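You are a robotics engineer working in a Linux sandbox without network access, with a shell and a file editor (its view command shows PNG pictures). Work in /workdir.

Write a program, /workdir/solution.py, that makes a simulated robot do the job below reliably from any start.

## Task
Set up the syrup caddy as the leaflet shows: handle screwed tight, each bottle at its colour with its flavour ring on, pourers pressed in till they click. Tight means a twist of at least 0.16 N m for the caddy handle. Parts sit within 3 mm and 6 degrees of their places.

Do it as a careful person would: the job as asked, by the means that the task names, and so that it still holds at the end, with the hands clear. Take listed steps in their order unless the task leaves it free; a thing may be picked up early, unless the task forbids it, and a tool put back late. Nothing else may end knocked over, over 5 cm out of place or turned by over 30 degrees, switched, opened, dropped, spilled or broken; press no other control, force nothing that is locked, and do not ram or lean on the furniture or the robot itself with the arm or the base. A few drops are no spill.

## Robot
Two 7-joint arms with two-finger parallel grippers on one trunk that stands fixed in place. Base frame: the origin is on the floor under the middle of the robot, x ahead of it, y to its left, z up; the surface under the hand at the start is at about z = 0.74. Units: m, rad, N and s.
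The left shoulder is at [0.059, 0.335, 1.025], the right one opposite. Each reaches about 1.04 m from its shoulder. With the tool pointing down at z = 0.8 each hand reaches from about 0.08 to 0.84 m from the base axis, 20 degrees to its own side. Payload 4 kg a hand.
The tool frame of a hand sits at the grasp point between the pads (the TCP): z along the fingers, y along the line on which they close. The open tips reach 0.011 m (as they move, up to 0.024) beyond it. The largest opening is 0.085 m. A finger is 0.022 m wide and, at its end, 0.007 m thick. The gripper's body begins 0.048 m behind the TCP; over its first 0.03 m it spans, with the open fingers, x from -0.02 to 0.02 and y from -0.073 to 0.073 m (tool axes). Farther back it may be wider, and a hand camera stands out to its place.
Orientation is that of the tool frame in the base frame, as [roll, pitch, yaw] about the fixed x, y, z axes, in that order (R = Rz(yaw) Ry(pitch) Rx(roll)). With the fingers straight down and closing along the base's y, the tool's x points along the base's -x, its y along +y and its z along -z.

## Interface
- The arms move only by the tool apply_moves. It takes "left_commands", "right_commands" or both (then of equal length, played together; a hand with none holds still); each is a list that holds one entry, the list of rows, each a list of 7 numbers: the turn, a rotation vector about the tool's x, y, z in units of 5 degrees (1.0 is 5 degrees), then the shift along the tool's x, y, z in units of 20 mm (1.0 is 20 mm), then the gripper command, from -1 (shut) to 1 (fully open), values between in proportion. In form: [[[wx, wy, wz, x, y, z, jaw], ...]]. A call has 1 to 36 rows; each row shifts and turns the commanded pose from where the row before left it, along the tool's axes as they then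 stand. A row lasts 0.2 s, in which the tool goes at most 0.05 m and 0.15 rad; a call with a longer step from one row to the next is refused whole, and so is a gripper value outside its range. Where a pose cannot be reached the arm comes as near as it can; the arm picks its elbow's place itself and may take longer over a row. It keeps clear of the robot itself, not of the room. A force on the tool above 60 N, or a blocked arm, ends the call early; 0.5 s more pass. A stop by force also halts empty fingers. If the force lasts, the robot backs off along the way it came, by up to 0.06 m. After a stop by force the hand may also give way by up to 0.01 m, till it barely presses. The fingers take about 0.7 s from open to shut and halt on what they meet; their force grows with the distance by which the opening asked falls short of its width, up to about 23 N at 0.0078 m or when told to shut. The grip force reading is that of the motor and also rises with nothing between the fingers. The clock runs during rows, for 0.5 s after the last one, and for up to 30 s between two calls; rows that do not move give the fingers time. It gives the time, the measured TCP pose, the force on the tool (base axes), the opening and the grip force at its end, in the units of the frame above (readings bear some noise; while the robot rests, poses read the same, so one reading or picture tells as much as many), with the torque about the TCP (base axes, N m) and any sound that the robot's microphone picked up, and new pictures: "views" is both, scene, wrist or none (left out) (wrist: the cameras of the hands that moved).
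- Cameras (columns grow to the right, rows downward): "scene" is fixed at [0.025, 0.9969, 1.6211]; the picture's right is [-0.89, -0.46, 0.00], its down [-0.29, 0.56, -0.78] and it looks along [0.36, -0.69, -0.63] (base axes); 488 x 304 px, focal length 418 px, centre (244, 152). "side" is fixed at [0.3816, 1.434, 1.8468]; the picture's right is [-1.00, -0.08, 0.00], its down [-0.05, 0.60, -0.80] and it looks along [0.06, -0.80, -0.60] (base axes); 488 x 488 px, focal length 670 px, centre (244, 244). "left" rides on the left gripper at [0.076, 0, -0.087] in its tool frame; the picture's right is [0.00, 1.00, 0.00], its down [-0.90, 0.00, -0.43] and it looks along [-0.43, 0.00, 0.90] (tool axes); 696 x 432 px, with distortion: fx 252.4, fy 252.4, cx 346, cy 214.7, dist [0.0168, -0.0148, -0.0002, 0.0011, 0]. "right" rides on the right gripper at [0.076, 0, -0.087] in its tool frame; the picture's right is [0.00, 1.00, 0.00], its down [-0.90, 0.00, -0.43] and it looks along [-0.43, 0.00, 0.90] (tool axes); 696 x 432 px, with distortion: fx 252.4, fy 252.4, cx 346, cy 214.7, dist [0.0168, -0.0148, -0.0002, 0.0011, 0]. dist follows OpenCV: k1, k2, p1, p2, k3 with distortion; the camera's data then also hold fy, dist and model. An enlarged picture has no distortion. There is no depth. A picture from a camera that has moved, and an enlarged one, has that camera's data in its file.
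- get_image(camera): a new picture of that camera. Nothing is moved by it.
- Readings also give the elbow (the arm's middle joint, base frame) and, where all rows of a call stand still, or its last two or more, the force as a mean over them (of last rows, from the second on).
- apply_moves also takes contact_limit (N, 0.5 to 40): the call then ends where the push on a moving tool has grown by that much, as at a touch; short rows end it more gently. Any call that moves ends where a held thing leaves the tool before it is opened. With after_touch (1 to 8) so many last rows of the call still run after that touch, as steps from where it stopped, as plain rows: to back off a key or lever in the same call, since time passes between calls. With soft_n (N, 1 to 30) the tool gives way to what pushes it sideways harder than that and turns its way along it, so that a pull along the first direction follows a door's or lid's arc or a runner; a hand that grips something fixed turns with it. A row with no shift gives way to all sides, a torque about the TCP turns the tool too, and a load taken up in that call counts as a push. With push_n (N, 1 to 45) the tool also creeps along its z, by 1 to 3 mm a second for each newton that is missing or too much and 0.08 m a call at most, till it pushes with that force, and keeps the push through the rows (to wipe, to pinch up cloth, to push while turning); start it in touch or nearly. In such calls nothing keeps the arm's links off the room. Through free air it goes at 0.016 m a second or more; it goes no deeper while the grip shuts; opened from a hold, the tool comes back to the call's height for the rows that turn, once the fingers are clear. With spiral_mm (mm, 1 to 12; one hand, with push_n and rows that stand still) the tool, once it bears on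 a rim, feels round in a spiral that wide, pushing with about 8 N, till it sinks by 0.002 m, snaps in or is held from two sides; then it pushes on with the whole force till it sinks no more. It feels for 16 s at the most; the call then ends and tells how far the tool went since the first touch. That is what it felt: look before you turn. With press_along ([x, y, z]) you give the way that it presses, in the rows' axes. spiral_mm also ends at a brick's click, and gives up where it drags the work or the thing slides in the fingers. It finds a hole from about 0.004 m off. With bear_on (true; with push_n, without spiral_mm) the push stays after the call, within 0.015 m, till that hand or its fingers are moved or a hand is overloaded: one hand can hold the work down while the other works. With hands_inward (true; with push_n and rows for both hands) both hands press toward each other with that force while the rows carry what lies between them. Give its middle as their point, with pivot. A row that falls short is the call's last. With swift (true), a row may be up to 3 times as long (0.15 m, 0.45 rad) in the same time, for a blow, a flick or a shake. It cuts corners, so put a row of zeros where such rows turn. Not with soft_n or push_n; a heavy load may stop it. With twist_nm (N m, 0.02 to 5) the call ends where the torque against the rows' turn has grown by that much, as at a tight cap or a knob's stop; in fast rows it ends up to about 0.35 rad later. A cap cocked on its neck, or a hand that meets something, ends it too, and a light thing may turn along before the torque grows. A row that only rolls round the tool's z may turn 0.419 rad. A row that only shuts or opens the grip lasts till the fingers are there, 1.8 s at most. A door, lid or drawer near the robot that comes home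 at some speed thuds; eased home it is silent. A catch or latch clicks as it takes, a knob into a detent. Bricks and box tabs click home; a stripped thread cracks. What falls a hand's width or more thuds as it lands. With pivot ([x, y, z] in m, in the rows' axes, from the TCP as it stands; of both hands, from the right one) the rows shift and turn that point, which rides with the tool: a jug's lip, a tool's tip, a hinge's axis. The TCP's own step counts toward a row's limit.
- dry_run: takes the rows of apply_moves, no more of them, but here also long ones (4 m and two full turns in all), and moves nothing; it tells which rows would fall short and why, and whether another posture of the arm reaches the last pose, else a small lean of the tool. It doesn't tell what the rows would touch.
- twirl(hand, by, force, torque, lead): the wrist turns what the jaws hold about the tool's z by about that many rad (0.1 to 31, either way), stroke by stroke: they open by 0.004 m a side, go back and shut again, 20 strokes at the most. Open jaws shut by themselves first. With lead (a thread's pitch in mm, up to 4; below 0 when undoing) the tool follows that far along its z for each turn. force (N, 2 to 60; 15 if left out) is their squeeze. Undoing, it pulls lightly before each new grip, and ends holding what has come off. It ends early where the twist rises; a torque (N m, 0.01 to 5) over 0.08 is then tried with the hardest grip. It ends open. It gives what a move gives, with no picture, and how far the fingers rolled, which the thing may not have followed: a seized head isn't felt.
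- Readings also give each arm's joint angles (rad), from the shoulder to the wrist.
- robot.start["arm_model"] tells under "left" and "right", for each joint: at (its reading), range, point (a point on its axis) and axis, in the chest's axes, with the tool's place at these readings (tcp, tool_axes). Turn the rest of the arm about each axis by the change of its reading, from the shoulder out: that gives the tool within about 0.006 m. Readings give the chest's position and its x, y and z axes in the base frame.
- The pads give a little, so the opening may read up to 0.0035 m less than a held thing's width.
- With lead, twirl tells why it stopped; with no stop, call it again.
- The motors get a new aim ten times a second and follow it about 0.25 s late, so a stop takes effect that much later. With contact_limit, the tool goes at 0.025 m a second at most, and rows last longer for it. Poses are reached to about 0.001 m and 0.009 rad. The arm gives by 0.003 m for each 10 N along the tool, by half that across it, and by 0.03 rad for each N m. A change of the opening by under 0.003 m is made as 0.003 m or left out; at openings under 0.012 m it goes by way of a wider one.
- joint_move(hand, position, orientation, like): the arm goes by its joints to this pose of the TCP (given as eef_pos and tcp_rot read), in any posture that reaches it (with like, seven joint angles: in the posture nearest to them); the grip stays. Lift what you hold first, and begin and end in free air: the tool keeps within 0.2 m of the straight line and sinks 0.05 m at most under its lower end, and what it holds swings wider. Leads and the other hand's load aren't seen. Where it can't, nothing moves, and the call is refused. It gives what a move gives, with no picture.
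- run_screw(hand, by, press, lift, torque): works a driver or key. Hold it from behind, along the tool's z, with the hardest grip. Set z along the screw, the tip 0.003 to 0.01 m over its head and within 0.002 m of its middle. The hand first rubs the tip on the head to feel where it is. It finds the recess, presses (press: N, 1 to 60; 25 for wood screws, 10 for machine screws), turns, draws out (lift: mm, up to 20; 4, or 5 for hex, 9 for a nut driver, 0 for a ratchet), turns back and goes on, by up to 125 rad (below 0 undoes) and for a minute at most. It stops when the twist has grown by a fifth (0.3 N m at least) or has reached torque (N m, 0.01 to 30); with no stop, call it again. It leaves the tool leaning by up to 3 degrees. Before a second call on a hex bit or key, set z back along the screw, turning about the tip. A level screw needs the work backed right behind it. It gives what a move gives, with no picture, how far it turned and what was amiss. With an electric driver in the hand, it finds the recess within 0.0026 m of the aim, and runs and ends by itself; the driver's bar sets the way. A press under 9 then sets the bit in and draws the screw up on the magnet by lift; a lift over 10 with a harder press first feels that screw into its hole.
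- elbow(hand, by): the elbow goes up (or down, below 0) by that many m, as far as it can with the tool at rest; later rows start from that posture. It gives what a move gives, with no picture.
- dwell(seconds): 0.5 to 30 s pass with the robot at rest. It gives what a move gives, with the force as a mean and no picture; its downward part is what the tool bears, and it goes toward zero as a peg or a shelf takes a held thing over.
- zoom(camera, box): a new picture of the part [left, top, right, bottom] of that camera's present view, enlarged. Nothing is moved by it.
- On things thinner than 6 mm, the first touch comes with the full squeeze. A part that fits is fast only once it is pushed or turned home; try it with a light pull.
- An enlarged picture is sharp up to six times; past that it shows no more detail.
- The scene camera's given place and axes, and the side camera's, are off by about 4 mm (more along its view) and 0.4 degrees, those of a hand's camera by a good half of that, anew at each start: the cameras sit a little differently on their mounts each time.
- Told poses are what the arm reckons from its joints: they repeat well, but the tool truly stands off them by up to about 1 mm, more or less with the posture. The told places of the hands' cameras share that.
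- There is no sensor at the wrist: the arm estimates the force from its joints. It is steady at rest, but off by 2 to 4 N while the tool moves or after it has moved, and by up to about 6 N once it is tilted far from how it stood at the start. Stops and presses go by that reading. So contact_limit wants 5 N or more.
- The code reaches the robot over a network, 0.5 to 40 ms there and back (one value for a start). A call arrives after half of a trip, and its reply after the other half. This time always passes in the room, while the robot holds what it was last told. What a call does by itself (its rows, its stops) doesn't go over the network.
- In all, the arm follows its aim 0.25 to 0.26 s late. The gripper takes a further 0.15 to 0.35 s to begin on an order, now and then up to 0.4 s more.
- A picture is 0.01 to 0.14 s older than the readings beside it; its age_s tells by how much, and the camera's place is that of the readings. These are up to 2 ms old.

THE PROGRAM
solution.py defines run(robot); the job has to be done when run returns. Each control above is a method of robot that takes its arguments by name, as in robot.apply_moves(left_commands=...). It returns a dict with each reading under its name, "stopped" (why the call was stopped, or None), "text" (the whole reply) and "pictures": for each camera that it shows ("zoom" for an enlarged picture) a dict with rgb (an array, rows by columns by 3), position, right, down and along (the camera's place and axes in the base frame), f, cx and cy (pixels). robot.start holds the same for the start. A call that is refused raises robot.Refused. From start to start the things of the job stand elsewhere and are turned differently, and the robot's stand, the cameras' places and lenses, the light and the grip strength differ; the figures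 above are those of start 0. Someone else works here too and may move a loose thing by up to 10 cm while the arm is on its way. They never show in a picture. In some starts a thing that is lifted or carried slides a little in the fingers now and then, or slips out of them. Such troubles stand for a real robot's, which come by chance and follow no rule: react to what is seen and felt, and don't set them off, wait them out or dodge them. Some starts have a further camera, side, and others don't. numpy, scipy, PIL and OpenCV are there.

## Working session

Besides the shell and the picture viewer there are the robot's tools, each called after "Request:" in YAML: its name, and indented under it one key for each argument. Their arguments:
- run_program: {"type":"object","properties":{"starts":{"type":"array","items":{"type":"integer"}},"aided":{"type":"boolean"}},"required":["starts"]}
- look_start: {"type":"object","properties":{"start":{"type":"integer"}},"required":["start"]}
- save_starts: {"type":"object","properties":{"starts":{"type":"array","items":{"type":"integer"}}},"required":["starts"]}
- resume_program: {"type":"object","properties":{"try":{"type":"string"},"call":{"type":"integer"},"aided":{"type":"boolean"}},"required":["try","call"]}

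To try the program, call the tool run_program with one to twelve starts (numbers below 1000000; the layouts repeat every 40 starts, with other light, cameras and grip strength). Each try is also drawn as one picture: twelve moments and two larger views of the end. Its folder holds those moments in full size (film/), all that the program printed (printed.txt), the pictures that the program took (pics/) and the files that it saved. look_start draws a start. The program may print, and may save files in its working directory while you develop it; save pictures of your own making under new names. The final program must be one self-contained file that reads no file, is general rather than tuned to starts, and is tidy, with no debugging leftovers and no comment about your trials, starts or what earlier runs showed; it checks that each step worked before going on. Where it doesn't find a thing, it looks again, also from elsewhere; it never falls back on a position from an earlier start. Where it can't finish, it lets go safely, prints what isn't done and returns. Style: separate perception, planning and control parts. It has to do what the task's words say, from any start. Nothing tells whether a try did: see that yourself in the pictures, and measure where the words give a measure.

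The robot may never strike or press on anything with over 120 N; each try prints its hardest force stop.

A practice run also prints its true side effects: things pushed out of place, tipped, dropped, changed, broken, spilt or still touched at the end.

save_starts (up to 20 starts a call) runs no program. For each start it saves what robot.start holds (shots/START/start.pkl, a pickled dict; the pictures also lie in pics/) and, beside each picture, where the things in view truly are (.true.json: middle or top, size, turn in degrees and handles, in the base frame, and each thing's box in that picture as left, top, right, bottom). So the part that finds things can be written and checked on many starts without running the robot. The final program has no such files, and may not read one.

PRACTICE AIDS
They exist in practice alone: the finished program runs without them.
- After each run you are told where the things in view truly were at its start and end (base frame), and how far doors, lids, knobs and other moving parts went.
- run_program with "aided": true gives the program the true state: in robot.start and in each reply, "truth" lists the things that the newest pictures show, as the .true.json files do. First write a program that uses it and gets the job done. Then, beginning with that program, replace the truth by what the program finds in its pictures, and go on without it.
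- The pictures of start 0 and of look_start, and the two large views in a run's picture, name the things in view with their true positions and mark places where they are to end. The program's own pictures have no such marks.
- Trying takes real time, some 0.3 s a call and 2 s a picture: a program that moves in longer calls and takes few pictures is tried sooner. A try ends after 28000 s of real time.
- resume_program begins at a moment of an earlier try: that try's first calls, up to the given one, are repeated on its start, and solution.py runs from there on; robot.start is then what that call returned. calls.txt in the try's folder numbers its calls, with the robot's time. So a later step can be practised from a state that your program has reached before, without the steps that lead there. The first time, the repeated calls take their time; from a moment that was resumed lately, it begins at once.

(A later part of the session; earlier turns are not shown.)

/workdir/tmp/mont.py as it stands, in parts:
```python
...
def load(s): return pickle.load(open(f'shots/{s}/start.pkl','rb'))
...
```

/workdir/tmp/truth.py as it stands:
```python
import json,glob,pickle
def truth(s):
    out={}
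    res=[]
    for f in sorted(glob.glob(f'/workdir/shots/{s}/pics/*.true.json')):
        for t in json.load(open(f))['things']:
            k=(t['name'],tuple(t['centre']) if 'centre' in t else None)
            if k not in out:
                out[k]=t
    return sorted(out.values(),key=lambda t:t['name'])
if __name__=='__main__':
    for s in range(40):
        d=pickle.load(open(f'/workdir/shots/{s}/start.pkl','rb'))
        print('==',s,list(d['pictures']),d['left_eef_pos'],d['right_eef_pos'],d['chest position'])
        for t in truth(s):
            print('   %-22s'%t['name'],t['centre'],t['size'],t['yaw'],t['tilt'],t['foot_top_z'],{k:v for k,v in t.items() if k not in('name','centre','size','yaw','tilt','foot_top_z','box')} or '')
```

View /workdir/tmp/m0.png

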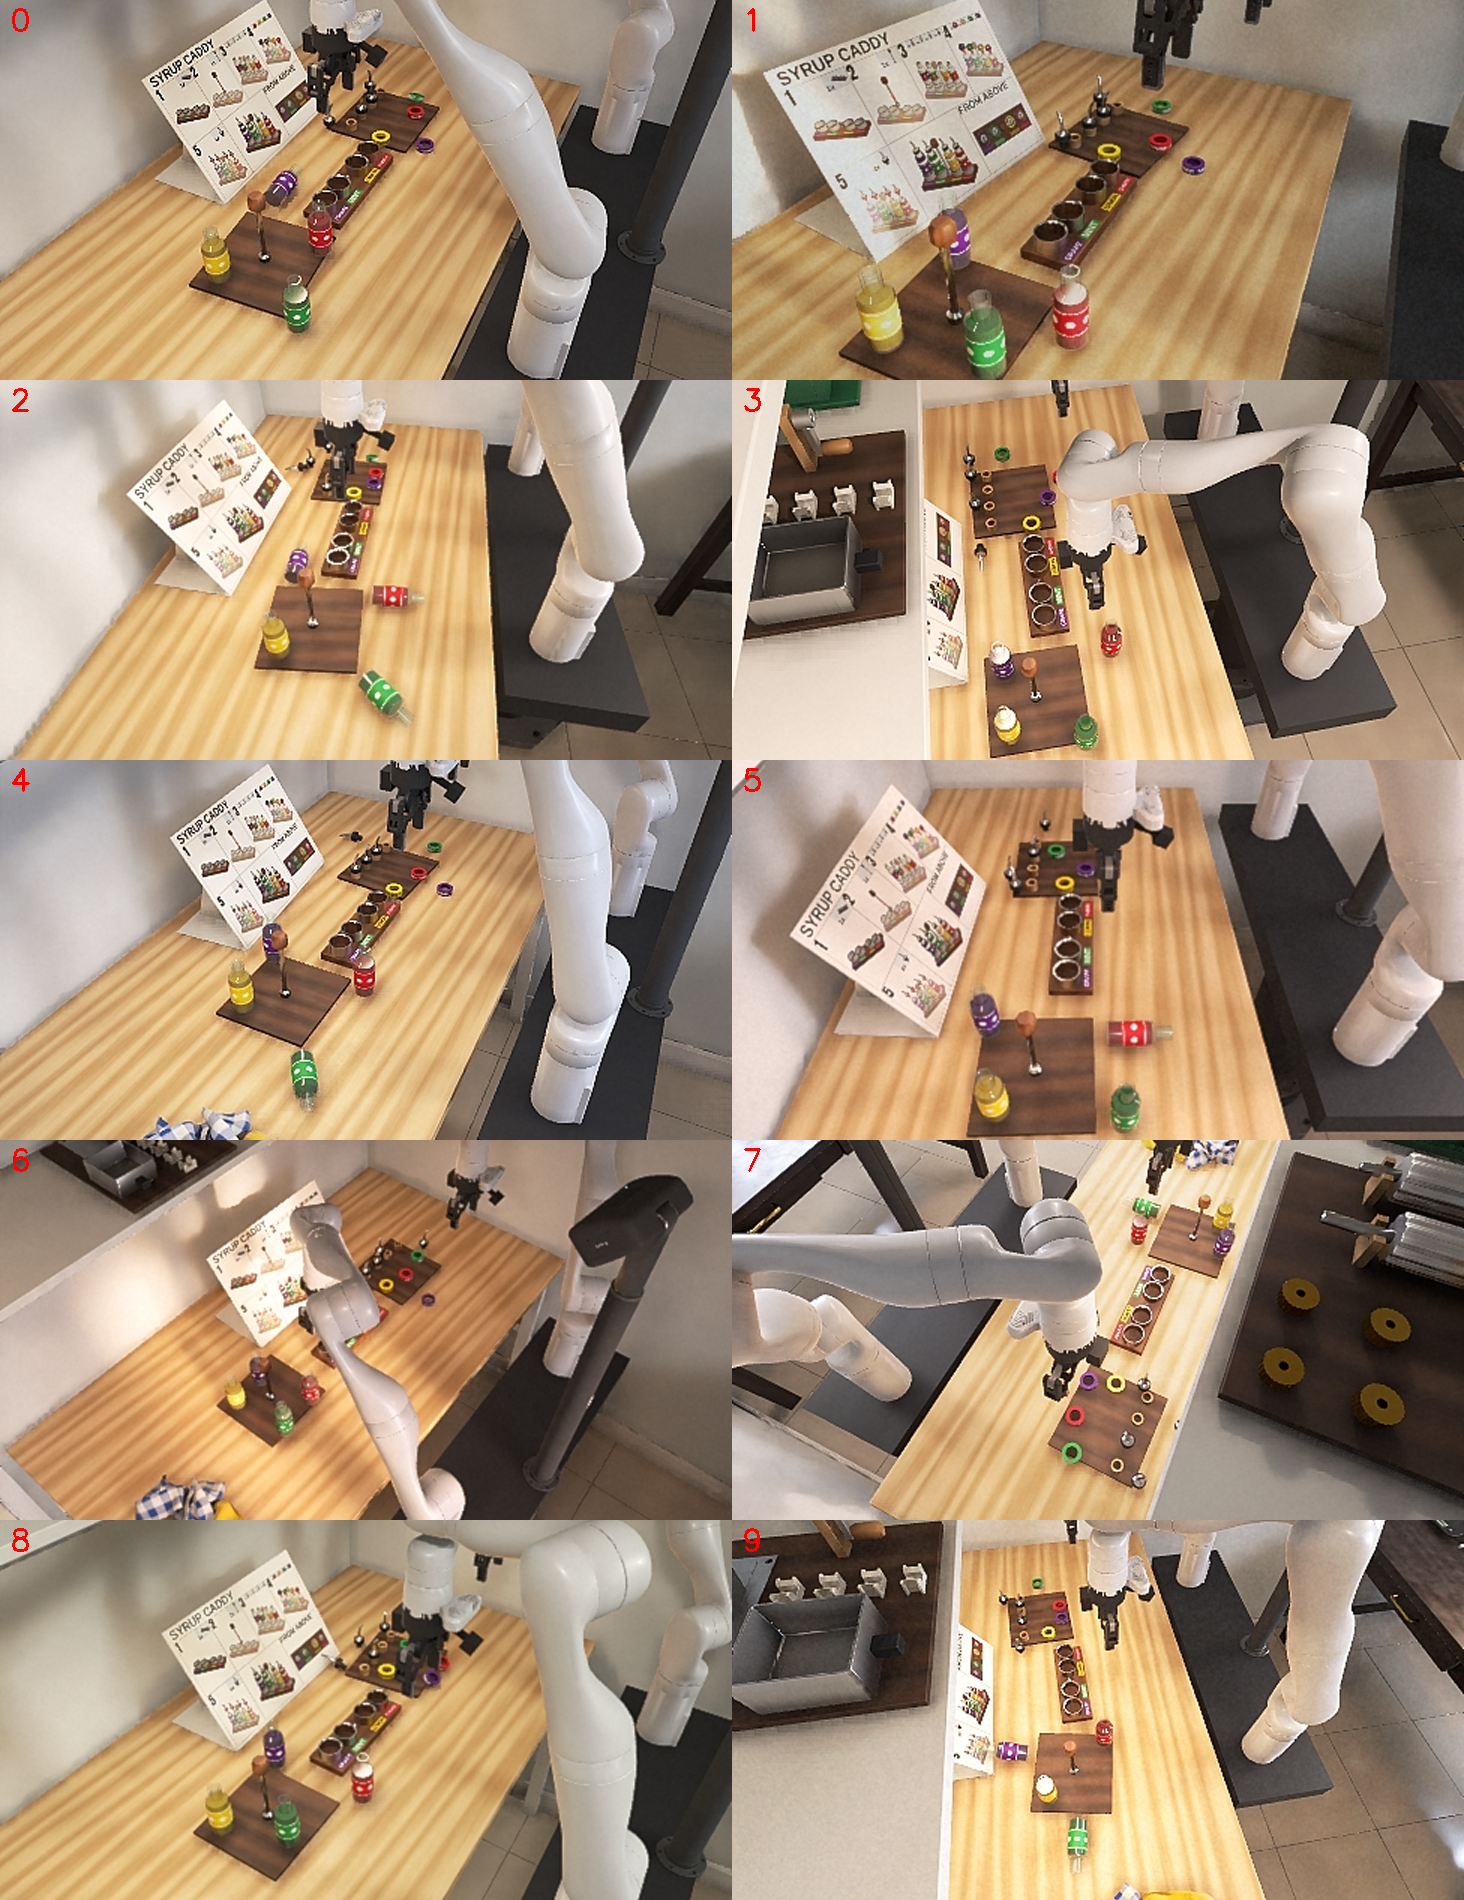

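```bash
cd /workdir; cat > tmp/stat.py <<'E'
from truth import *
import numpy as np
for s in range(40):
    T=truth(s)
    d=pickle.load(open(f'/workdir/shots/{s}/start.pkl','rb'))
    g=lambda n:[t for t in T if n in t['name']]
    c=[t for t in T if t['name']=='syrup caddy']
    f=lambda t:'(%.2f,%.2f,%.3f|%d)'%(*t['centre'],t['tilt'])
    print(s,'side' in d['pictures'],'caddy',[(t['centre'][:2],t['yaw']) for t in c],'H',[f(t) for t in g('handle')],'leaf',[(t['centre'],t['yaw']) for t in g('leaflet')], 'other',[t['name'] for t in T if not any(k in t['name'] for k in('caddy','ring','bottle','pourer'))])
    print('    B',' '.join(t['name'][:2]+f(t) for t in g('syrup bottle')))
    print('    R',' '.join(t['name'][:2]+f(t) for t in g('ring')))
    print('    P',' '.join(f(t) for t in T if t['name']=='pourer'))
E
cd tmp; python3 stat.py
```

```text
0 True caddy [([0.53, 0.1], -90.0)] H ['(0.57,0.37,0.831|0)'] leaf [] other []
    B ch(0.49,0.29,0.809|0) gr(0.65,0.17,0.762|90) le(0.62,0.44,0.809|0) mi(0.44,0.46,0.798|0)
    R ch(0.52,-0.21,0.758|0) gr(0.45,-0.11,0.747|0) le(0.54,-0.07,0.758|0) mi(0.55,-0.28,0.755|24)
    P (0.68,-0.07,0.776|0) (0.63,-0.14,0.788|0) (0.63,-0.20,0.788|0) (0.66,-0.25,0.787|0)
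1 True caddy [([0.63, 0.15], -90.0)] H ['(0.68,0.42,0.831|0)'] leaf [] other []
    B ch(0.54,0.38,0.798|0) gr(0.75,0.33,0.809|0) le(0.74,0.49,0.809|0) mi(0.60,0.47,0.809|0)
    R ch(0.59,-0.11,0.758|0) gr(0.52,-0.07,0.747|0) le(0.67,-0.03,0.758|0) mi(0.65,-0.27,0.747|0)
    P (0.76,-0.02,0.787|4) (0.74,-0.09,0.788|0) (0.73,-0.14,0.788|0) (0.77,-0.20,0.787|0)
2 True caddy [([0.53, 0.1], -90.0)] H ['(0.55,0.37,0.831|0)'] leaf [] other []
    B ch(0.39,0.28,0.762|90) gr(0.63,0.21,0.762|90) le(0.60,0.45,0.809|0) mi(0.38,0.52,0.762|90)
    R ch(0.51,-0.20,0.758|0) gr(0.51,-0.14,0.758|0) le(0.55,-0.09,0.758|0) mi(0.53,-0.29,0.753|16)
    P (0.63,-0.08,0.788|0) (0.76,-0.20,0.755|90) (0.72,-0.23,0.776|0) (0.68,-0.32,0.776|0)
3 True caddy [([0.58, 0.05], -90.0)] H ['(0.63,0.32,0.831|0)'] leaf [] other []
    B ch(0.46,0.23,0.798|0) gr(0.69,0.25,0.809|0) le(0.69,0.38,0.809|0) mi(0.54,0.42,0.809|0)
    R ch(0.49,-0.27,0.747|0) gr(0.53,-0.20,0.758|0) le(0.58,-0.12,0.758|0) mi(0.63,-0.38,0.747|0)
    P (0.71,-0.05,0.755|90) (0.71,-0.20,0.787|0) (0.72,-0.30,0.787|0) (0.72,-0.37,0.776|0)
4 True caddy [([0.58, 0.05], -90.0)] H ['(0.62,0.32,0.831|0)'] leaf [] other []
    B ch(0.49,0.23,0.798|0) gr(0.71,0.22,0.809|0) le(0.68,0.38,0.809|0) mi(0.47,0.50,0.762|90)
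    R ch(0.55,-0.23,0.758|0) gr(0.47,-0.20,0.747|0) le(0.58,-0.13,0.758|0) mi(0.57,-0.39,0.747|0)
    P (0.70,-0.15,0.788|0) (0.70,-0.21,0.788|0) (0.69,-0.26,0.788|0) (0.81,-0.34,0.755|90)
5 True caddy [([0.58, 0.1], -90.0)] H ['(0.63,0.39,0.831|0)'] leaf [] other []
    B ch(0.46,0.32,0.762|90) gr(0.72,0.30,0.809|0) le(0.69,0.46,0.809|0) mi(0.49,0.47,0.798|0)
    R ch(0.49,-0.17,0.747|0) gr(0.56,-0.14,0.758|0) le(0.60,-0.08,0.758|0) mi(0.63,-0.21,0.758|0)
    P (0.72,-0.07,0.787|0) (0.74,-0.12,0.776|0) (0.69,-0.19,0.788|0) (0.67,-0.33,0.776|0)
6 True caddy [([0.58, -0.05], -90.0)] H ['(0.61,0.25,0.831|0)'] leaf [([0.842, -0.063, 0.873], -90.0)] other []
    B ch(0.52,0.19,0.809|0) gr(0.67,0.23,0.809|0) le(0.66,0.32,0.809|0) mi(0.51,0.30,0.809|0)
    R ch(0.58,-0.32,0.758|0) gr(0.48,-0.29,0.747|0) le(0.60,-0.25,0.758|0) mi(0.60,-0.41,0.758|0)
    P (0.68,-0.25,0.788|0) (0.68,-0.30,0.788|0) (0.70,-0.35,0.787|3) (0.62,-0.47,0.776|0)
7 True caddy [([0.53, 0.1], -90.0)] H ['(0.58,0.37,0.831|0)'] leaf [] other []
    B ch(0.43,0.31,0.798|0) gr(0.66,0.35,0.809|0) le(0.63,0.44,0.809|0) mi(0.40,0.42,0.762|90)
    R ch(0.49,-0.23,0.758|0) gr(0.48,-0.14,0.758|0) le(0.55,-0.12,0.758|0) mi(0.52,-0.30,0.758|0)
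    P (0.61,-0.10,0.787|0) (0.71,-0.15,0.776|0) (0.62,-0.23,0.788|0) (0.67,-0.29,0.776|0)
8 True caddy [([0.63, 0.05], -90.0)] H ['(0.65,0.34,0.831|0)'] leaf [] other []
    B ch(0.52,0.20,0.798|0) gr(0.73,0.22,0.798|0) le(0.70,0.41,0.809|0) mi(0.58,0.36,0.809|0)
    R ch(0.58,-0.28,0.756|28) gr(0.58,-0.21,0.755|26) le(0.68,-0.17,0.758|0) mi(0.69,-0.29,0.758|0)
    P (0.82,-0.13,0.761|67) (0.74,-0.19,0.788|0) (0.81,-0.24,0.776|0) (0.79,-0.33,0.776|0)
9 True caddy [([0.53, 0.05], -90.0)] H ['(0.56,0.32,0.831|0)'] leaf [] other []
    B ch(0.47,0.24,0.809|0) gr(0.72,0.25,0.775|76) le(0.63,0.37,0.809|0) mi(0.57,0.50,0.762|90)
    R ch(0.53,-0.25,0.758|0) gr(0.53,-0.20,0.758|0) le(0.58,-0.14,0.758|0) mi(0.60,-0.38,0.747|0)
    P (0.67,-0.10,0.776|0) (0.66,-0.19,0.788|0) (0.66,-0.27,0.787|4) (0.72,-0.31,0.776|0)
10 True caddy [([0.53, 0.0], -90.0)] H ['(0.56,0.26,0.831|0)'] leaf [] other []
    B ch(0.46,0.18,0.809|0) gr(0.63,0.17,0.809|0) le(0.61,0.32,0.809|0) mi(0.52,0.41,0.798|0)
    R ch(0.46,-0.31,0.755|25) gr(0.52,-0.24,0.758|0) le(0.59,-0.19,0.758|0) mi(0.59,-0.42,0.747|0)
    P (0.74,-0.24,0.750|114) (0.63,-0.24,0.788|0) (0.70,-0.33,0.776|0) (0.66,-0.38,0.776|0)
11 True caddy [([0.58, -0.05], -90.0)] H ['(0.63,0.21,0.831|0)'] leaf [] other []
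    B ch(0.45,0.15,0.798|0) gr(0.69,0.03,0.762|90) le(0.69,0.27,0.809|0) mi(0.61,0.39,0.762|90)
    R ch(0.53,-0.38,0.758|0) gr(0.55,-0.29,0.758|0) le(0.57,-0.23,0.758|0) mi(0.60,-0.46,0.747|0)
    P (0.72,-0.23,0.787|0) (0.79,-0.25,0.754|96) (0.75,-0.31,0.750|113) (0.74,-0.40,0.776|0)
12 True caddy [([0.63, 0.05], -90.0)] H ['(0.64,0.32,0.831|0)'] leaf [] other []
    B ch(0.62,0.26,0.809|0) gr(0.73,0.31,0.809|0) le(0.69,0.39,0.809|0) mi(0.54,0.48,0.762|90)
    R ch(0.56,-0.25,0.758|0) gr(0.57,-0.19,0.758|0) le(0.62,-0.15,0.758|0) mi(0.61,-0.27,0.758|0)
    P (0.74,-0.09,0.776|0) (0.81,-0.21,0.750|114) (0.69,-0.26,0.788|0) (0.80,-0.32,0.776|0)
13 True caddy [([0.53, 0.1], -90.0)] H ['(0.57,0.37,0.831|0)'] leaf [] other []
    B ch(0.51,0.27,0.809|0) gr(0.64,0.33,0.809|0) le(0.63,0.43,0.809|0) mi(0.46,0.50,0.798|0)
    R ch(0.49,-0.25,0.758|0) gr(0.46,-0.15,0.758|0) le(0.54,-0.08,0.758|0) mi(0.58,-0.34,0.747|0)
    P (0.66,-0.01,0.751|107) (0.67,-0.14,0.776|0) (0.71,-0.24,0.776|0) (0.67,-0.34,0.776|0)
14 True caddy [([0.53, 0.0], -90.0)] H ['(0.57,0.27,0.831|0)'] leaf [] other []
    B ch(0.56,0.17,0.809|0) gr(0.68,0.12,0.798|0) le(0.63,0.33,0.809|0) mi(0.43,0.28,0.798|0)
    R ch(0.45,-0.36,0.747|0) gr(0.41,-0.25,0.747|0) le(0.55,-0.20,0.758|0) mi(0.58,-0.40,0.756|28)
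    P (0.62,-0.19,0.787|0) (0.64,-0.27,0.788|0) (0.64,-0.32,0.788|0) (0.66,-0.40,0.787|0)
15 True caddy [([0.53, 0.1], -90.0)] H ['(0.56,0.37,0.831|0)'] leaf [] other []
    B ch(0.44,0.30,0.809|0) gr(0.63,0.33,0.809|0) le(0.63,0.42,0.809|0) mi(0.53,0.45,0.809|0)
    R ch(0.50,-0.20,0.758|0) gr(0.44,-0.13,0.747|0) le(0.55,-0.09,0.758|0) mi(0.53,-0.29,0.754|19)
    P (0.61,-0.09,0.787|4) (0.73,-0.14,0.755|90) (0.66,-0.21,0.787|0) (0.60,-0.30,0.776|0)
16 True caddy [([0.58, 0.1], -90.0)] H ['(0.64,0.36,0.831|0)'] leaf [] other []
    B ch(0.48,0.34,0.798|0) gr(0.68,0.29,0.809|0) le(0.69,0.43,0.809|0) mi(0.47,0.52,0.762|90)
    R ch(0.52,-0.21,0.758|0) gr(0.55,-0.15,0.758|0) le(0.62,-0.12,0.758|0) mi(0.56,-0.27,0.758|0)
    P (0.70,-0.11,0.776|0) (0.78,-0.24,0.750|115) (0.78,-0.17,0.776|0) (0.60,-0.32,0.776|0)
17 True caddy [([0.53, 0.0], -90.0)] H ['(0.55,0.30,0.831|0)'] leaf [] other []
    B ch(0.48,0.23,0.809|0) gr(0.62,0.25,0.809|0) le(0.61,0.36,0.809|0) mi(0.52,0.39,0.809|0)
    R ch(0.48,-0.29,0.758|0) gr(0.48,-0.24,0.758|0) le(0.53,-0.18,0.758|0) mi(0.54,-0.34,0.758|0)
    P (0.65,-0.13,0.776|0) (0.67,-0.23,0.776|0) (0.73,-0.32,0.776|0) (0.61,-0.42,0.776|0)
18 True caddy [([0.58, 0.1], -90.0)] H ['(0.64,0.38,0.831|0)'] leaf [] other []
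    B ch(0.46,0.34,0.762|90) gr(0.67,0.20,0.798|0) le(0.69,0.45,0.809|0) mi(0.49,0.43,0.798|0)
    R ch(0.48,-0.26,0.758|0) gr(0.53,-0.16,0.758|0) le(0.62,-0.11,0.758|0) mi(0.55,-0.31,0.756|26)
    P (0.69,-0.13,0.787|3) (0.77,-0.15,0.776|0) (0.75,-0.22,0.776|0) (0.68,-0.41,0.755|90)
19 True caddy [([0.53, 0.1], -90.0)] H ['(0.55,0.36,0.831|0)'] leaf [] other []
    B ch(0.54,0.29,0.809|0) gr(0.68,0.21,0.798|0) le(0.61,0.43,0.809|0) mi(0.52,0.42,0.809|0)
    R ch(0.44,-0.25,0.747|0) gr(0.46,-0.13,0.758|0) le(0.53,-0.10,0.758|0) mi(0.55,-0.26,0.758|0)
    P (0.61,-0.09,0.788|0) (0.61,-0.14,0.788|0) (0.62,-0.20,0.788|0) (0.61,-0.27,0.788|2)
20 True caddy [([0.63, 0.0], -90.0)] H ['(0.67,0.28,0.831|0)'] leaf [] other []
    B ch(0.49,0.22,0.762|90) gr(0.75,0.25,0.809|0) le(0.73,0.33,0.809|0) mi(0.55,0.37,0.798|0)
    R ch(0.56,-0.33,0.758|0) gr(0.61,-0.27,0.758|0) le(0.65,-0.21,0.758|0) mi(0.60,-0.41,0.756|28)
    P (0.74,-0.14,0.776|0) (0.74,-0.31,0.787|0) (0.82,-0.30,0.776|0) (0.81,-0.37,0.776|0)
21 True caddy [([0.53, 0.05], -90.0)] H ['(0.57,0.32,0.831|0)'] leaf [] other []
    B ch(0.42,0.22,0.798|0) gr(0.61,0.26,0.809|0) le(0.63,0.38,0.809|0) mi(0.44,0.37,0.798|0)
    R ch(0.48,-0.25,0.758|0) gr(0.50,-0.19,0.758|0) le(0.57,-0.12,0.758|0) mi(0.57,-0.37,0.747|0)
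    P (0.67,-0.05,0.755|90) (0.72,-0.21,0.776|0) (0.64,-0.28,0.787|4) (0.64,-0.36,0.776|0)
22 True caddy [([0.63, 0.15], -90.0)] H ['(0.69,0.43,0.831|0)'] leaf [] other []
    B ch(0.54,0.36,0.798|0) gr(0.73,0.33,0.809|0) le(0.74,0.50,0.809|0) mi(0.54,0.50,0.798|0)
    R ch(0.59,-0.14,0.758|0) gr(0.59,-0.05,0.758|0) le(0.65,-0.04,0.758|0) mi(0.64,-0.29,0.747|0)
    P (0.70,-0.03,0.787|0) (0.72,-0.10,0.788|0) (0.79,-0.20,0.752|107) (0.81,-0.20,0.776|1)
23 True caddy [([0.53, 0.1], -90.0)] H ['(0.58,0.38,0.831|0)'] leaf [] other []
    B ch(0.39,0.31,0.762|90) gr(0.64,0.27,0.809|0) le(0.64,0.44,0.809|0) mi(0.52,0.55,0.762|90)
    R ch(0.51,-0.18,0.758|0) gr(0.43,-0.12,0.747|0) le(0.57,-0.08,0.758|0) mi(0.54,-0.33,0.747|0)
    P (0.62,-0.07,0.787|4) (0.64,-0.14,0.788|0) (0.68,-0.19,0.787|0) (0.62,-0.28,0.776|0)
24 True caddy [([0.63, 0.0], -90.0)] H ['(0.66,0.30,0.831|0)'] leaf [] other []
    B ch(0.47,0.24,0.762|90) gr(0.77,0.13,0.798|0) le(0.72,0.37,0.809|0) mi(0.61,0.48,0.762|90)
    R ch(0.61,-0.31,0.758|0) gr(0.59,-0.23,0.758|0) le(0.66,-0.21,0.758|0) mi(0.67,-0.44,0.747|0)
    P (0.75,-0.16,0.787|0) (0.83,-0.27,0.776|0) (0.69,-0.41,0.751|110) (0.78,-0.41,0.776|0)
25 True caddy [([0.53, 0.1], -90.0)] H ['(0.56,0.37,0.831|0)'] leaf [] other []
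    B ch(0.43,0.33,0.798|0) gr(0.65,0.29,0.809|0) le(0.62,0.43,0.809|0) mi(0.52,0.53,0.798|0)
    R ch(0.50,-0.20,0.758|0) gr(0.49,-0.12,0.758|0) le(0.58,-0.09,0.758|0) mi(0.53,-0.31,0.747|0)
    P (0.65,-0.04,0.776|0) (0.63,-0.14,0.788|0) (0.66,-0.20,0.787|3) (0.70,-0.25,0.776|0)
26 True caddy [([0.58, 0.05], -90.0)] H ['(0.62,0.32,0.831|0)'] leaf [([0.855, 0.057, 0.873], -93.0)] other []
    B ch(0.50,0.23,0.798|0) gr(0.70,0.23,0.809|0) le(0.68,0.38,0.809|0) mi(0.49,0.40,0.798|0)
    R ch(0.58,-0.22,0.758|0) gr(0.48,-0.16,0.747|0) le(0.60,-0.14,0.758|0) mi(0.62,-0.30,0.758|0)
    P (0.66,-0.09,0.776|0) (0.68,-0.19,0.788|0) (0.68,-0.24,0.788|0) (0.69,-0.34,0.776|0)
27 True caddy [([0.53, 0.1], -90.0)] H ['(0.58,0.38,0.831|0)'] leaf [] other []
    B ch(0.43,0.28,0.798|0) gr(0.65,0.35,0.809|0) le(0.64,0.45,0.809|0) mi(0.45,0.43,0.798|0)
    R ch(0.48,-0.21,0.758|0) gr(0.50,-0.14,0.758|0) le(0.55,-0.07,0.758|0) mi(0.61,-0.33,0.747|0)
    P (0.65,-0.05,0.776|0) (0.73,-0.16,0.776|0) (0.72,-0.22,0.776|0) (0.70,-0.28,0.776|0)
28 True caddy [([0.63, 0.1], -90.0)] H ['(0.68,0.37,0.831|0)'] leaf [] other []
    B ch(0.52,0.35,0.798|0) gr(0.72,0.27,0.809|0) le(0.73,0.43,0.809|0) mi(0.61,0.52,0.798|0)
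    R ch(0.60,-0.20,0.758|0) gr(0.54,-0.15,0.747|0) le(0.66,-0.07,0.758|0) mi(0.64,-0.31,0.747|0)
    P (0.82,-0.07,0.755|90) (0.73,-0.14,0.788|0) (0.83,-0.16,0.755|90) (0.77,-0.26,0.787|0)
29 True caddy [([0.53, 0.1], -90.0)] H ['(0.57,0.38,0.831|0)'] leaf [] other []
    B ch(0.41,0.28,0.762|90) gr(0.62,0.19,0.762|90) le(0.63,0.45,0.809|0) mi(0.39,0.41,0.762|90)
    R ch(0.48,-0.23,0.756|28) gr(0.53,-0.15,0.758|0) le(0.55,-0.08,0.758|0) mi(0.56,-0.24,0.758|0)
    P (0.69,-0.07,0.776|0) (0.63,-0.13,0.788|0) (0.73,-0.18,0.751|107) (0.60,-0.33,0.776|0)
30 True caddy [([0.58, 0.05], -90.0)] H ['(0.60,0.33,0.831|0)'] leaf [] other []
    B ch(0.41,0.26,0.762|90) gr(0.69,0.14,0.798|0) le(0.67,0.39,0.809|0) mi(0.58,0.40,0.809|0)
    R ch(0.54,-0.27,0.758|0) gr(0.53,-0.20,0.758|0) le(0.60,-0.14,0.758|0) mi(0.59,-0.35,0.747|0)
    P (0.64,-0.05,0.750|114) (0.68,-0.19,0.788|0) (0.76,-0.26,0.776|0) (0.65,-0.35,0.776|0)
31 True caddy [([0.53, 0.1], -90.0)] H ['(0.55,0.36,0.831|0)'] leaf [] other []
    B ch(0.47,0.29,0.809|0) gr(0.65,0.24,0.798|0) le(0.60,0.43,0.809|0) mi(0.47,0.44,0.809|0)
    R ch(0.44,-0.22,0.747|0) gr(0.45,-0.14,0.747|0) le(0.53,-0.08,0.758|0) mi(0.53,-0.33,0.747|0)
    P (0.61,-0.11,0.787|0) (0.69,-0.15,0.776|0) (0.74,-0.24,0.750|114) (0.62,-0.30,0.776|0)
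32 True caddy [([0.63, 0.0], -90.0)] H ['(0.65,0.28,0.831|0)'] leaf [] other []
    B ch(0.58,0.18,0.809|0) gr(0.78,0.12,0.762|90) le(0.70,0.35,0.809|0) mi(0.58,0.40,0.798|0)
    R ch(0.55,-0.35,0.747|0) gr(0.55,-0.25,0.747|0) le(0.64,-0.20,0.758|0) mi(0.68,-0.44,0.747|0)
    P (0.72,-0.10,0.755|90) (0.74,-0.23,0.787|4) (0.78,-0.30,0.776|0) (0.77,-0.38,0.787|0)
33 True caddy [([0.63, 0.1], -90.0)] H ['(0.67,0.39,0.831|0)'] leaf [] other []
    B ch(0.67,0.29,0.809|0) gr(0.72,0.21,0.798|0) le(0.71,0.47,0.809|0) mi(0.49,0.39,0.762|90)
    R ch(0.56,-0.24,0.756|26) gr(0.57,-0.11,0.758|0) le(0.64,-0.09,0.758|0) mi(0.63,-0.28,0.756|29)
    P (0.78,-0.08,0.776|0) (0.78,-0.14,0.776|0) (0.74,-0.21,0.787|3) (0.71,-0.32,0.776|0)
34 True caddy [([0.58, 0.15], -90.0)] H ['(0.62,0.42,0.831|0)'] leaf [] other []
    B ch(0.49,0.32,0.798|0) gr(0.68,0.24,0.762|90) le(0.68,0.48,0.809|0) mi(0.45,0.50,0.762|90)
    R ch(0.52,-0.15,0.758|0) gr(0.54,-0.08,0.758|0) le(0.59,-0.03,0.758|0) mi(0.61,-0.29,0.747|0)
    P (0.71,-0.03,0.787|0) (0.73,-0.11,0.776|0) (0.64,-0.20,0.787|0) (0.76,-0.25,0.776|0)
35 True caddy [([0.53, 0.15], -90.0)] H ['(0.58,0.43,0.831|0)'] leaf [] other []
    B ch(0.52,0.39,0.809|0) gr(0.63,0.24,0.798|0) le(0.64,0.50,0.809|0) mi(0.44,0.44,0.798|0)
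    R ch(0.43,-0.18,0.747|0) gr(0.53,-0.11,0.758|0) le(0.56,-0.05,0.758|0) mi(0.58,-0.29,0.747|0)
    P (0.66,-0.03,0.787|0) (0.67,-0.17,0.787|0) (0.61,-0.19,0.787|3) (0.67,-0.23,0.787|0)
36 True caddy [([0.63, 0.05], -90.0)] H ['(0.65,0.33,0.831|0)'] leaf [] other []
    B ch(0.55,0.31,0.809|0) gr(0.73,0.25,0.809|0) le(0.71,0.39,0.809|0) mi(0.61,0.48,0.798|0)
    R ch(0.53,-0.28,0.747|0) gr(0.58,-0.20,0.758|0) le(0.63,-0.15,0.758|0) mi(0.60,-0.35,0.754|19)
    P (0.77,-0.14,0.776|0) (0.81,-0.20,0.755|90) (0.77,-0.27,0.776|0) (0.67,-0.30,0.787|0)
37 True caddy [([0.58, 0.05], -90.0)] H ['(0.60,0.31,0.831|0)'] leaf [] other []
    B ch(0.56,0.26,0.809|0) gr(0.62,0.25,0.809|0) le(0.65,0.38,0.809|0) mi(0.42,0.36,0.762|90)
    R ch(0.50,-0.25,0.747|0) gr(0.53,-0.17,0.754|22) le(0.62,-0.14,0.758|0) mi(0.60,-0.28,0.758|0)
    P (0.67,-0.14,0.787|4) (0.73,-0.19,0.787|0) (0.81,-0.24,0.755|90) (0.65,-0.38,0.776|0)
38 True caddy [([0.63, 0.0], -90.0)] H ['(0.68,0.27,0.831|0)'] leaf [] other []
    B ch(0.53,0.23,0.798|0) gr(0.75,0.21,0.809|0) le(0.74,0.34,0.809|0) mi(0.60,0.40,0.798|0)
    R ch(0.59,-0.28,0.758|0) gr(0.56,-0.22,0.758|0) le(0.63,-0.21,0.758|0) mi(0.66,-0.42,0.747|0)
    P (0.76,-0.19,0.787|0) (0.72,-0.24,0.788|0) (0.81,-0.28,0.776|0) (0.82,-0.33,0.776|0)
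39 True caddy [([0.58, 0.15], -90.0)] H ['(0.60,0.43,0.831|0)'] leaf [] other []
    B ch(0.49,0.28,0.798|0) gr(0.67,0.34,0.809|0) le(0.66,0.49,0.809|0) mi(0.47,0.49,0.798|0)
    R ch(0.56,-0.15,0.758|0) gr(0.56,-0.10,0.758|0) le(0.58,-0.03,0.758|0) mi(0.58,-0.21,0.758|0)
    P (0.69,-0.01,0.776|0) (0.68,-0.07,0.787|3) (0.77,-0.12,0.776|0) (0.68,-0.18,0.787|3)
```

View /workdir/tmp/m1.png

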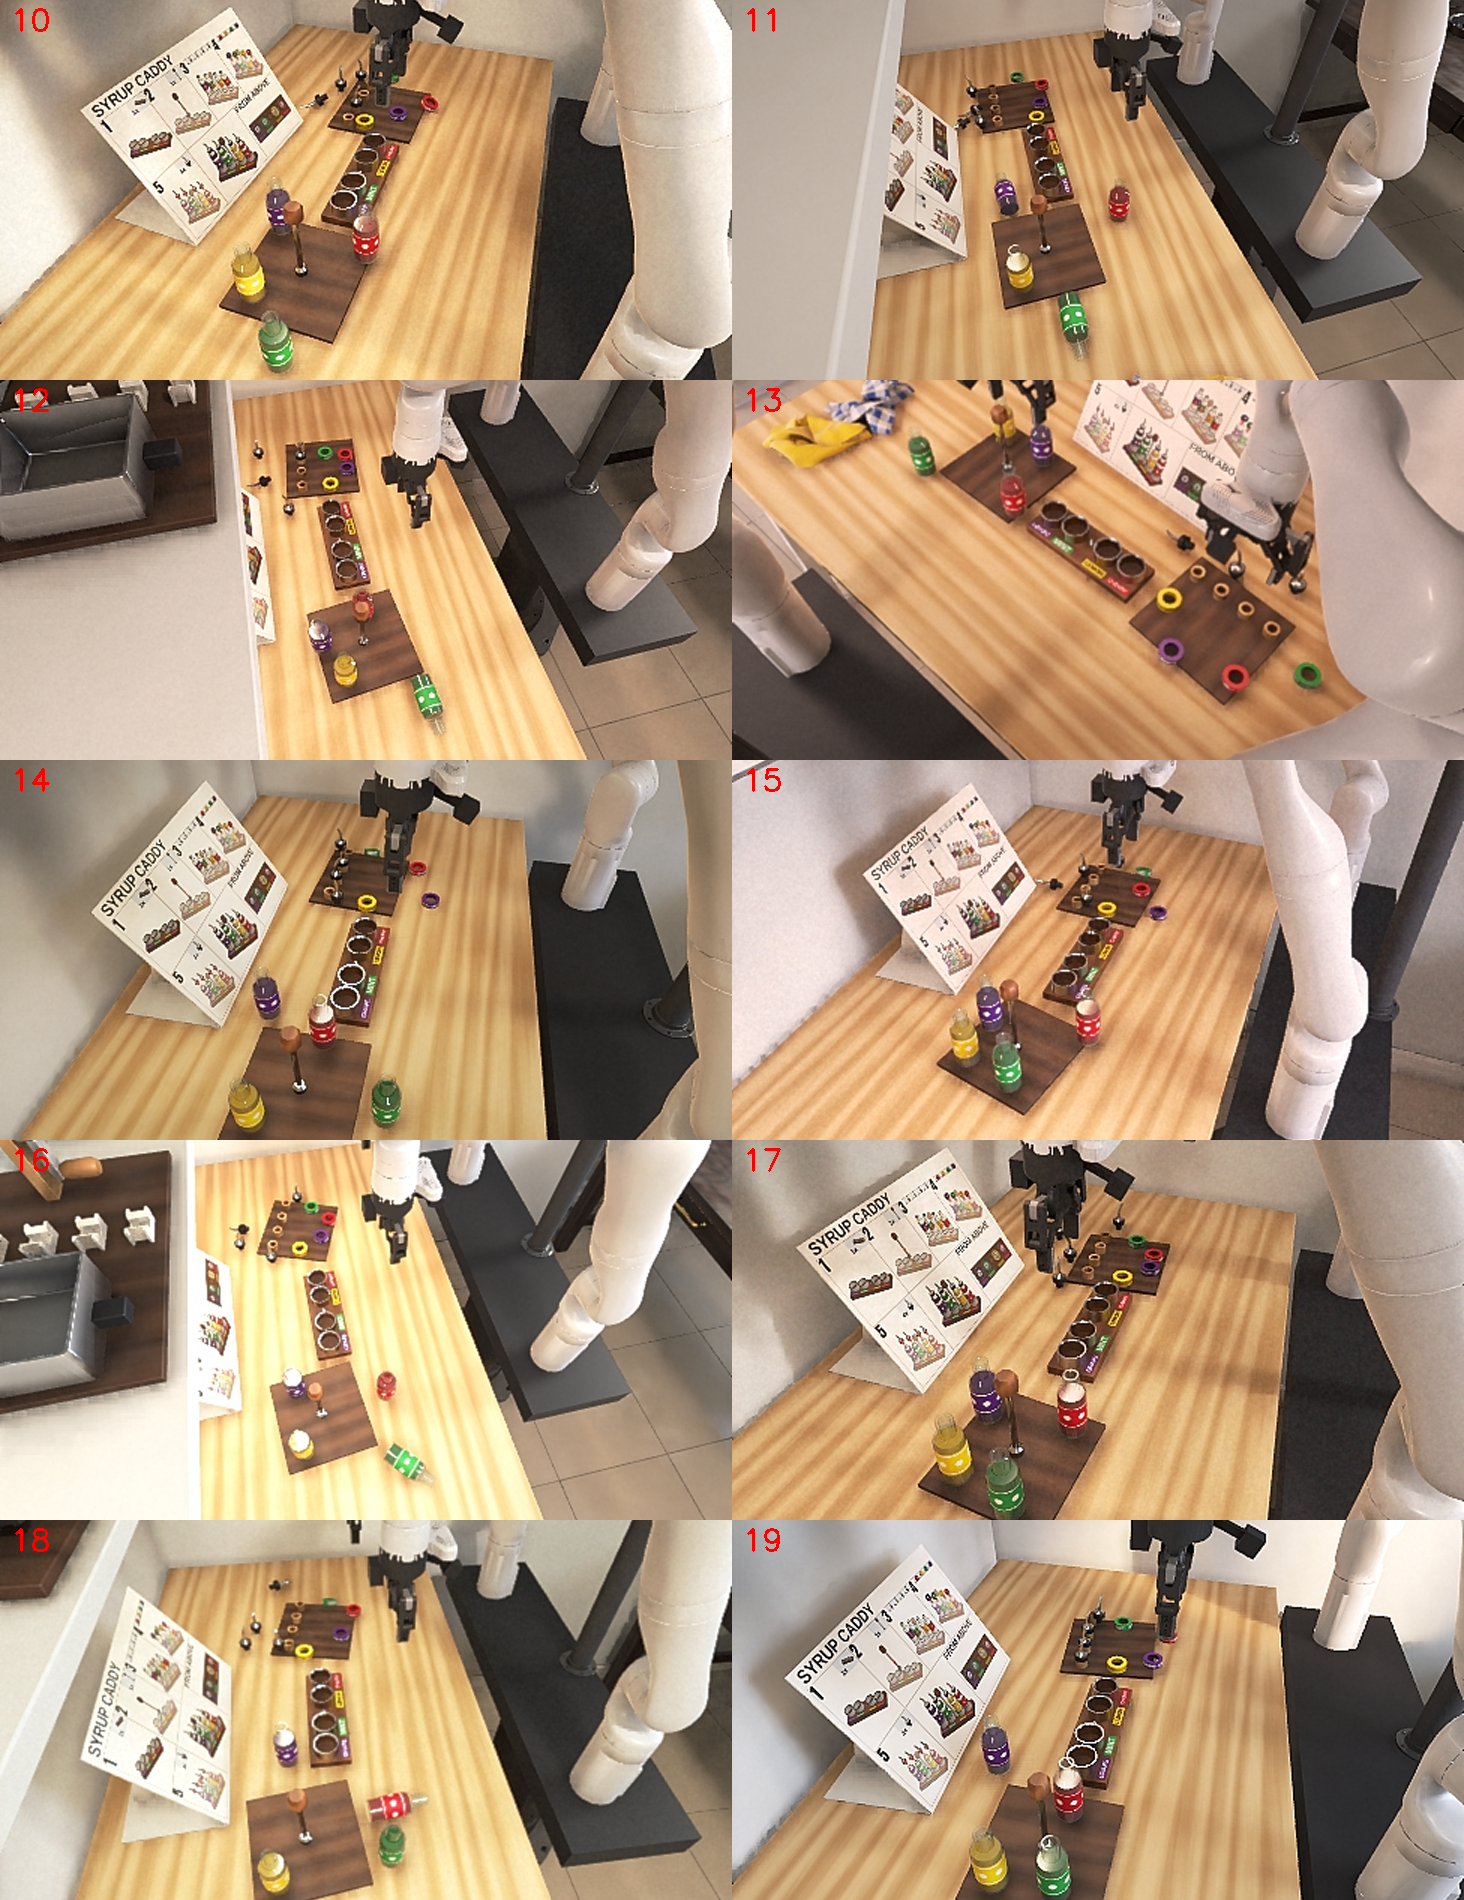

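```bash
cd /workdir; cat > solution.py <<'E'
import numpy as np, cv2
def run(robot):
    def z(cam,box,name):
        r=robot.zoom(camera=cam,box=box)
        p=r['pictures']['zoom']
        print(name,{k:(v if k!='rgb' else v.shape) for k,v in p.items()})
        cv2.imwrite(name+'.png',p['rgb'][:,:,::-1])
        return r
    print([m for m in dir(robot) if not m.startswith('_')])
    r=z('scene',[60,15,240,200],'leaf')
    print(r['text']); print(r.keys())
    z('scene',[70,50,160,140],'leaf1')
    z('scene',[130,15,220,105],'leaf2')
    z('scene',[90,110,180,200],'leaf3')
    z('scene',[150,70,240,160],'leaf4')
    z('scene',[150,190,290,300],'bot')
    z('scene',[220,80,330,160],'pour')
E
```

```text
(no output)
```

Request:
run_program:
  starts: [17]

```text
start 17: the program ran to its end; ended at 0 s after 7 calls; force stops 0; side effects: none; picture: runs/003_start17/film.png
truly, at the start (base frame, m): grape syrup bottle middle [0.619, 0.252, 0.809], turned -57.0 degrees; grape flavour ring middle [0.48, -0.236, 0.758], turned -86.0 degrees; mint syrup bottle middle [0.515, 0.392, 0.809], turned -86.0 degrees; mint flavour ring middle [0.538, -0.34, 0.758], turned -86.0 degrees; lemon syrup bottle middle [0.609, 0.365, 0.809], turned -95.0 degrees; lemon flavour ring middle [0.526, -0.178, 0.758], turned -86.0 degrees; cherry syrup bottle middle [0.482, 0.235, 0.809], turned 91.0 degrees; cherry flavour ring middle [0.484, -0.29, 0.758], turned -86.0 degrees; caddy handle middle [0.545, 0.305, 0.831], turned -95.0 degrees; pourer middle [0.654, -0.131, 0.776], turned 7.0 degrees; pourer middle [0.669, -0.234, 0.776], turned 140.0 degrees; pourer middle [0.732, -0.323, 0.776], turned 72.0 degrees; pourer middle [0.608, -0.419, 0.776], turned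 -59.0 degrees; bottle board middle [0.545, 0.305, 0.752], turned -95.0 degrees; syrup caddy middle [0.53, 0.0, 0.762], turned -90.0 degrees; pourer board middle [0.554, -0.258, 0.754], turned -86.0 degrees
truly, at the end (base frame, m): grape syrup bottle middle [0.619, 0.252, 0.809], turned -57.0 degrees; grape flavour ring middle [0.48, -0.236, 0.758], turned -86.0 degrees; mint syrup bottle middle [0.515, 0.392, 0.809], turned -86.0 degrees; mint flavour ring middle [0.538, -0.34, 0.758], turned -86.0 degrees; lemon syrup bottle middle [0.609, 0.365, 0.809], turned -95.0 degrees; lemon flavour ring middle [0.526, -0.178, 0.758], turned -86.0 degrees; cherry syrup bottle middle [0.482, 0.235, 0.809], turned 91.0 degrees; cherry flavour ring middle [0.484, -0.29, 0.758], turned -86.0 degrees; caddy handle middle [0.545, 0.305, 0.831], turned -95.0 degrees; pourer middle [0.654, -0.131, 0.776], turned 7.0 degrees; pourer middle [0.669, -0.234, 0.776], turned 140.0 degrees; pourer middle [0.732, -0.323, 0.776], turned 72.0 degrees; pourer middle [0.608, -0.419, 0.776], turned -59.0 degrees; bottle board middle [0.545, 0.305, 0.752], turned -95.0 degrees; syrup caddy middle [0.53, 0.0, 0.762], turned -90.0 degrees; pourer board middle [0.554, -0.258, 0.754], turned -86.0 degrees
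['Refused', 'start']
leaf {'position': array([0.2694, 0.7377, 1.3999]), 'right': array([-0.9457, -0.325 ,  0.    ]), 'down': array([-0.1957,  0.5693, -0.7985]), 'along': array([ 0.2595, -0.7551, -0.602 ]), 'f': 580.5, 'cx': 398.5, 'cy': 225.1, 'age_s': 0.094, 'rgb': (304, 488, 3)}
1.64 times; it has an f, cx and cy of its own
dict_keys(['stopped', 'text', '1.64 times; it has an f, cx and cy of its own', 'pictures'])
leaf1 {'position': array([0.2694, 0.7377, 1.3999]), 'right': array([-0.9457, -0.325 ,  0.    ]), 'down': array([-0.1957,  0.5693, -0.7985]), 'along': array([ 0.2595, -0.7551, -0.602 ]), 'f': 1193.2, 'cx': 679.7, 'cy': 344.5, 'age_s': 0.077, 'rgb': (304, 488, 3)}
leaf2 {'position': array([0.2694, 0.7377, 1.3999]), 'right': array([-0.9457, -0.325 ,  0.    ]), 'down': array([-0.1957,  0.5693, -0.7985]), 'along': array([ 0.2595, -0.7551, -0.602 ]), 'f': 1193.2, 'cx': 477.1, 'cy': 462.8, 'age_s': 0.127, 'rgb': (304, 488, 3)}
leaf3 {'position': array([0.2694, 0.7377, 1.3999]), 'right': array([-0.9457, -0.325 ,  0.    ]), 'down': array([-0.1957,  0.5693, -0.7985]), 'along': array([ 0.2595, -0.7551, -0.602 ]), 'f': 1193.2, 'cx': 612.2, 'cy': 141.9, 'age_s': 0.09, 'rgb': (304, 488, 3)}
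leaf4 {'position': array([0.2694, 0.7377, 1.3999]), 'right': array([-0.9457, -0.325 ,  0.    ]), 'down': array([-0.1957,  0.5693, -0.7985]), 'along': array([ 0.2595, -0.7551, -0.602 ]), 'f': 1193.2, 'cx': 409.5, 'cy': 277.0, 'age_s': 0.073, 'rgb': (304, 488, 3)}
bot {'position': array([0.2694, 0.7377, 1.3999]), 'right': array([-0.9457, -0.325 ,  0.    ]), 'down': array([-0.1957,  0.5693, -0.7985]), 'along': array([ 0.2595, -0.7551, -0.602 ]), 'f': 976.3, 'cx': 310.3, 'cy': -105.0, 'age_s': 0.123, 'rgb': (304, 488, 3)}
pour {'position': array([0.2694, 0.7377, 1.3999]), 'right': array([-0.9457, -0.325 ,  0.    ]), 'down': array([-0.1957,  0.5693, -0.7985]), 'along': array([ 0.2595, -0.7551, -0.602 ]), 'f': 1342.4, 'cx': 126.2, 'cy': 273.6, 'age_s': 0.107, 'rgb': (304, 488, 3)}
```

```bash
cd /workdir; mkdir -p dev; cat > dev/lib0.py <<'E'
import numpy as np, cv2, pickle
from scipy.spatial.transform import Rotation as Rot
def rpy(a): return Rot.from_euler('xyz',a).as_matrix()
def rv(v): return Rot.from_rotvec(v).as_matrix()
DOWN=np.diag([-1.,1,-1])
def Rz(a): return rv([0,0,a])
def Ry(a): return rv([0,a,0])
def Rx(a): return rv([a,0,0])
class Bot:
    def __init__(s,robot):
        s.r=robot; s.last=robot.start; s.jaw={'left':1.,'right':1.}; s.n=0
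    def pose(s,h): return np.array(s.last[h+'_eef_pos']),rpy(s.last[h+'_tcp_rot'])
    def rows(s,h,ways,jaw=None,step=0.04,turn=0.12):
        p,R=s.pose(h); rows=[]
        if jaw is not None: s.jaw[h]=jaw
        for (q,Q) in ways:
            q=np.array(q,float)
            if Q is None: Q=R
            w=Rot.from_matrix(R.T@Q).as_rotvec()
            n=max(1,int(np.ceil(max(np.linalg.norm(q-p)/step,np.linalg.norm(w)/turn))))
            for i in range(n):
                Ri=R@rv(w*i/n)
                rows.append(list(w/n/np.radians(5))+list(Ri.T@(q-p)/n/0.02)+[s.jaw[h]])
            p,R=q,Q
        return [[float(x) for x in r] for r in rows]
    def play(s,h,rows,**kw):
        for i in range(0,len(rows),36):
            s.last=s.r.apply_moves(**{h+'_commands':[rows[i:i+36]]},**kw)
            if s.last['stopped']: print('STOP',s.last['stopped']); break
        return s.last
    def move(s,h,p,R=None,jaw=None,step=0.04,turn=0.12,**kw):
        return s.play(h,s.rows(h,[(p,R)],jaw,step,turn),**kw)
    def rel(s,h,d,**kw): return s.move(h,s.pose(h)[0]+np.array(d),**kw)
    def grip(s,h,jaw):
        s.jaw[h]=jaw
        return s.play(h,[[0,0,0,0,0,0,jaw]])
    def show(s,h,tag=''):
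        L=s.last
        print(tag,'t=%.1f'%L['time'],L[h+'_eef_pos'],L[h+'_tcp_rot'],'F',L[h+'_contact_force'],'T',L[h+'_torque'],'w',L[h+'_grip_width'],L[h+'_grip_force'],L['stopped'],[k for k in L if 'sound' in k and print(k,L[k])])
    def pic(s,cam,name,box=None):
        r=s.r.get_image(camera=cam) if box is None else s.r.zoom(camera=cam,box=box)
        p=r['pictures'][cam if box is None else 'zoom']
        cv2.imwrite(name+'.png',p['rgb'][:,:,::-1]); pickle.dump(p,open(name+'.pkl','wb'))
        return p
    def zoomat(s,cam,P,half,name):
        h=cam; p,R=s.pose(h)
        c=p+R@[0.076,0,-0.087]; ax=R@np.array([[0,1,0],[-.9033,0,-.4289],[-.4289,0,.9033]]).T
        v=ax.T@(np.array(P)-c); u=346+252.4*v[0]/v[2]; w=214.7+252.4*v[1]/v[2]; hp=half*252.4/v[2]
        return s.pic(cam,name,[int(u-hp*1.61),int(w-hp),int(u+hp*1.61),int(w+hp)])
E
cat dev/lib0.py > solution.py; cat >> solution.py <<'E'
def run(robot):
    b=Bot(robot)
    print(robot.start.get('truth'))
    b.move('right',[0.45,-0.35,1.05])
    # camera toward the leaflet
    R=Ry(-np.radians(35))@DOWN
    b.move('left',[0.55,0.03,1.06],R); b.show('left')
    print(b.last['text'])
    b.pic('left','full')
    for i,(u,v) in enumerate([(230,120),(346,120),(460,120),(230,200),(346,200),(460,200),(230,280),(346,280),(460,280)]):
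        pass
    b.move('left',[0.60,0.0,1.1],Ry(-np.radians(5))@DOWN)
    b.pic('left','full2')
    b.move('left',[0.55,0.0,1.0],Ry(-np.radians(20))@DOWN)
    b.pic('left','full3')
    for i,y in enumerate([0.13,0.0,-0.13]):
        for j,(x,z) in enumerate([(0.775,0.80),(0.85,0.93)]):
            b.zoomat('left',[x,y,z],0.07,f'z{i}{j}')
E
```

```text
(no output)
```

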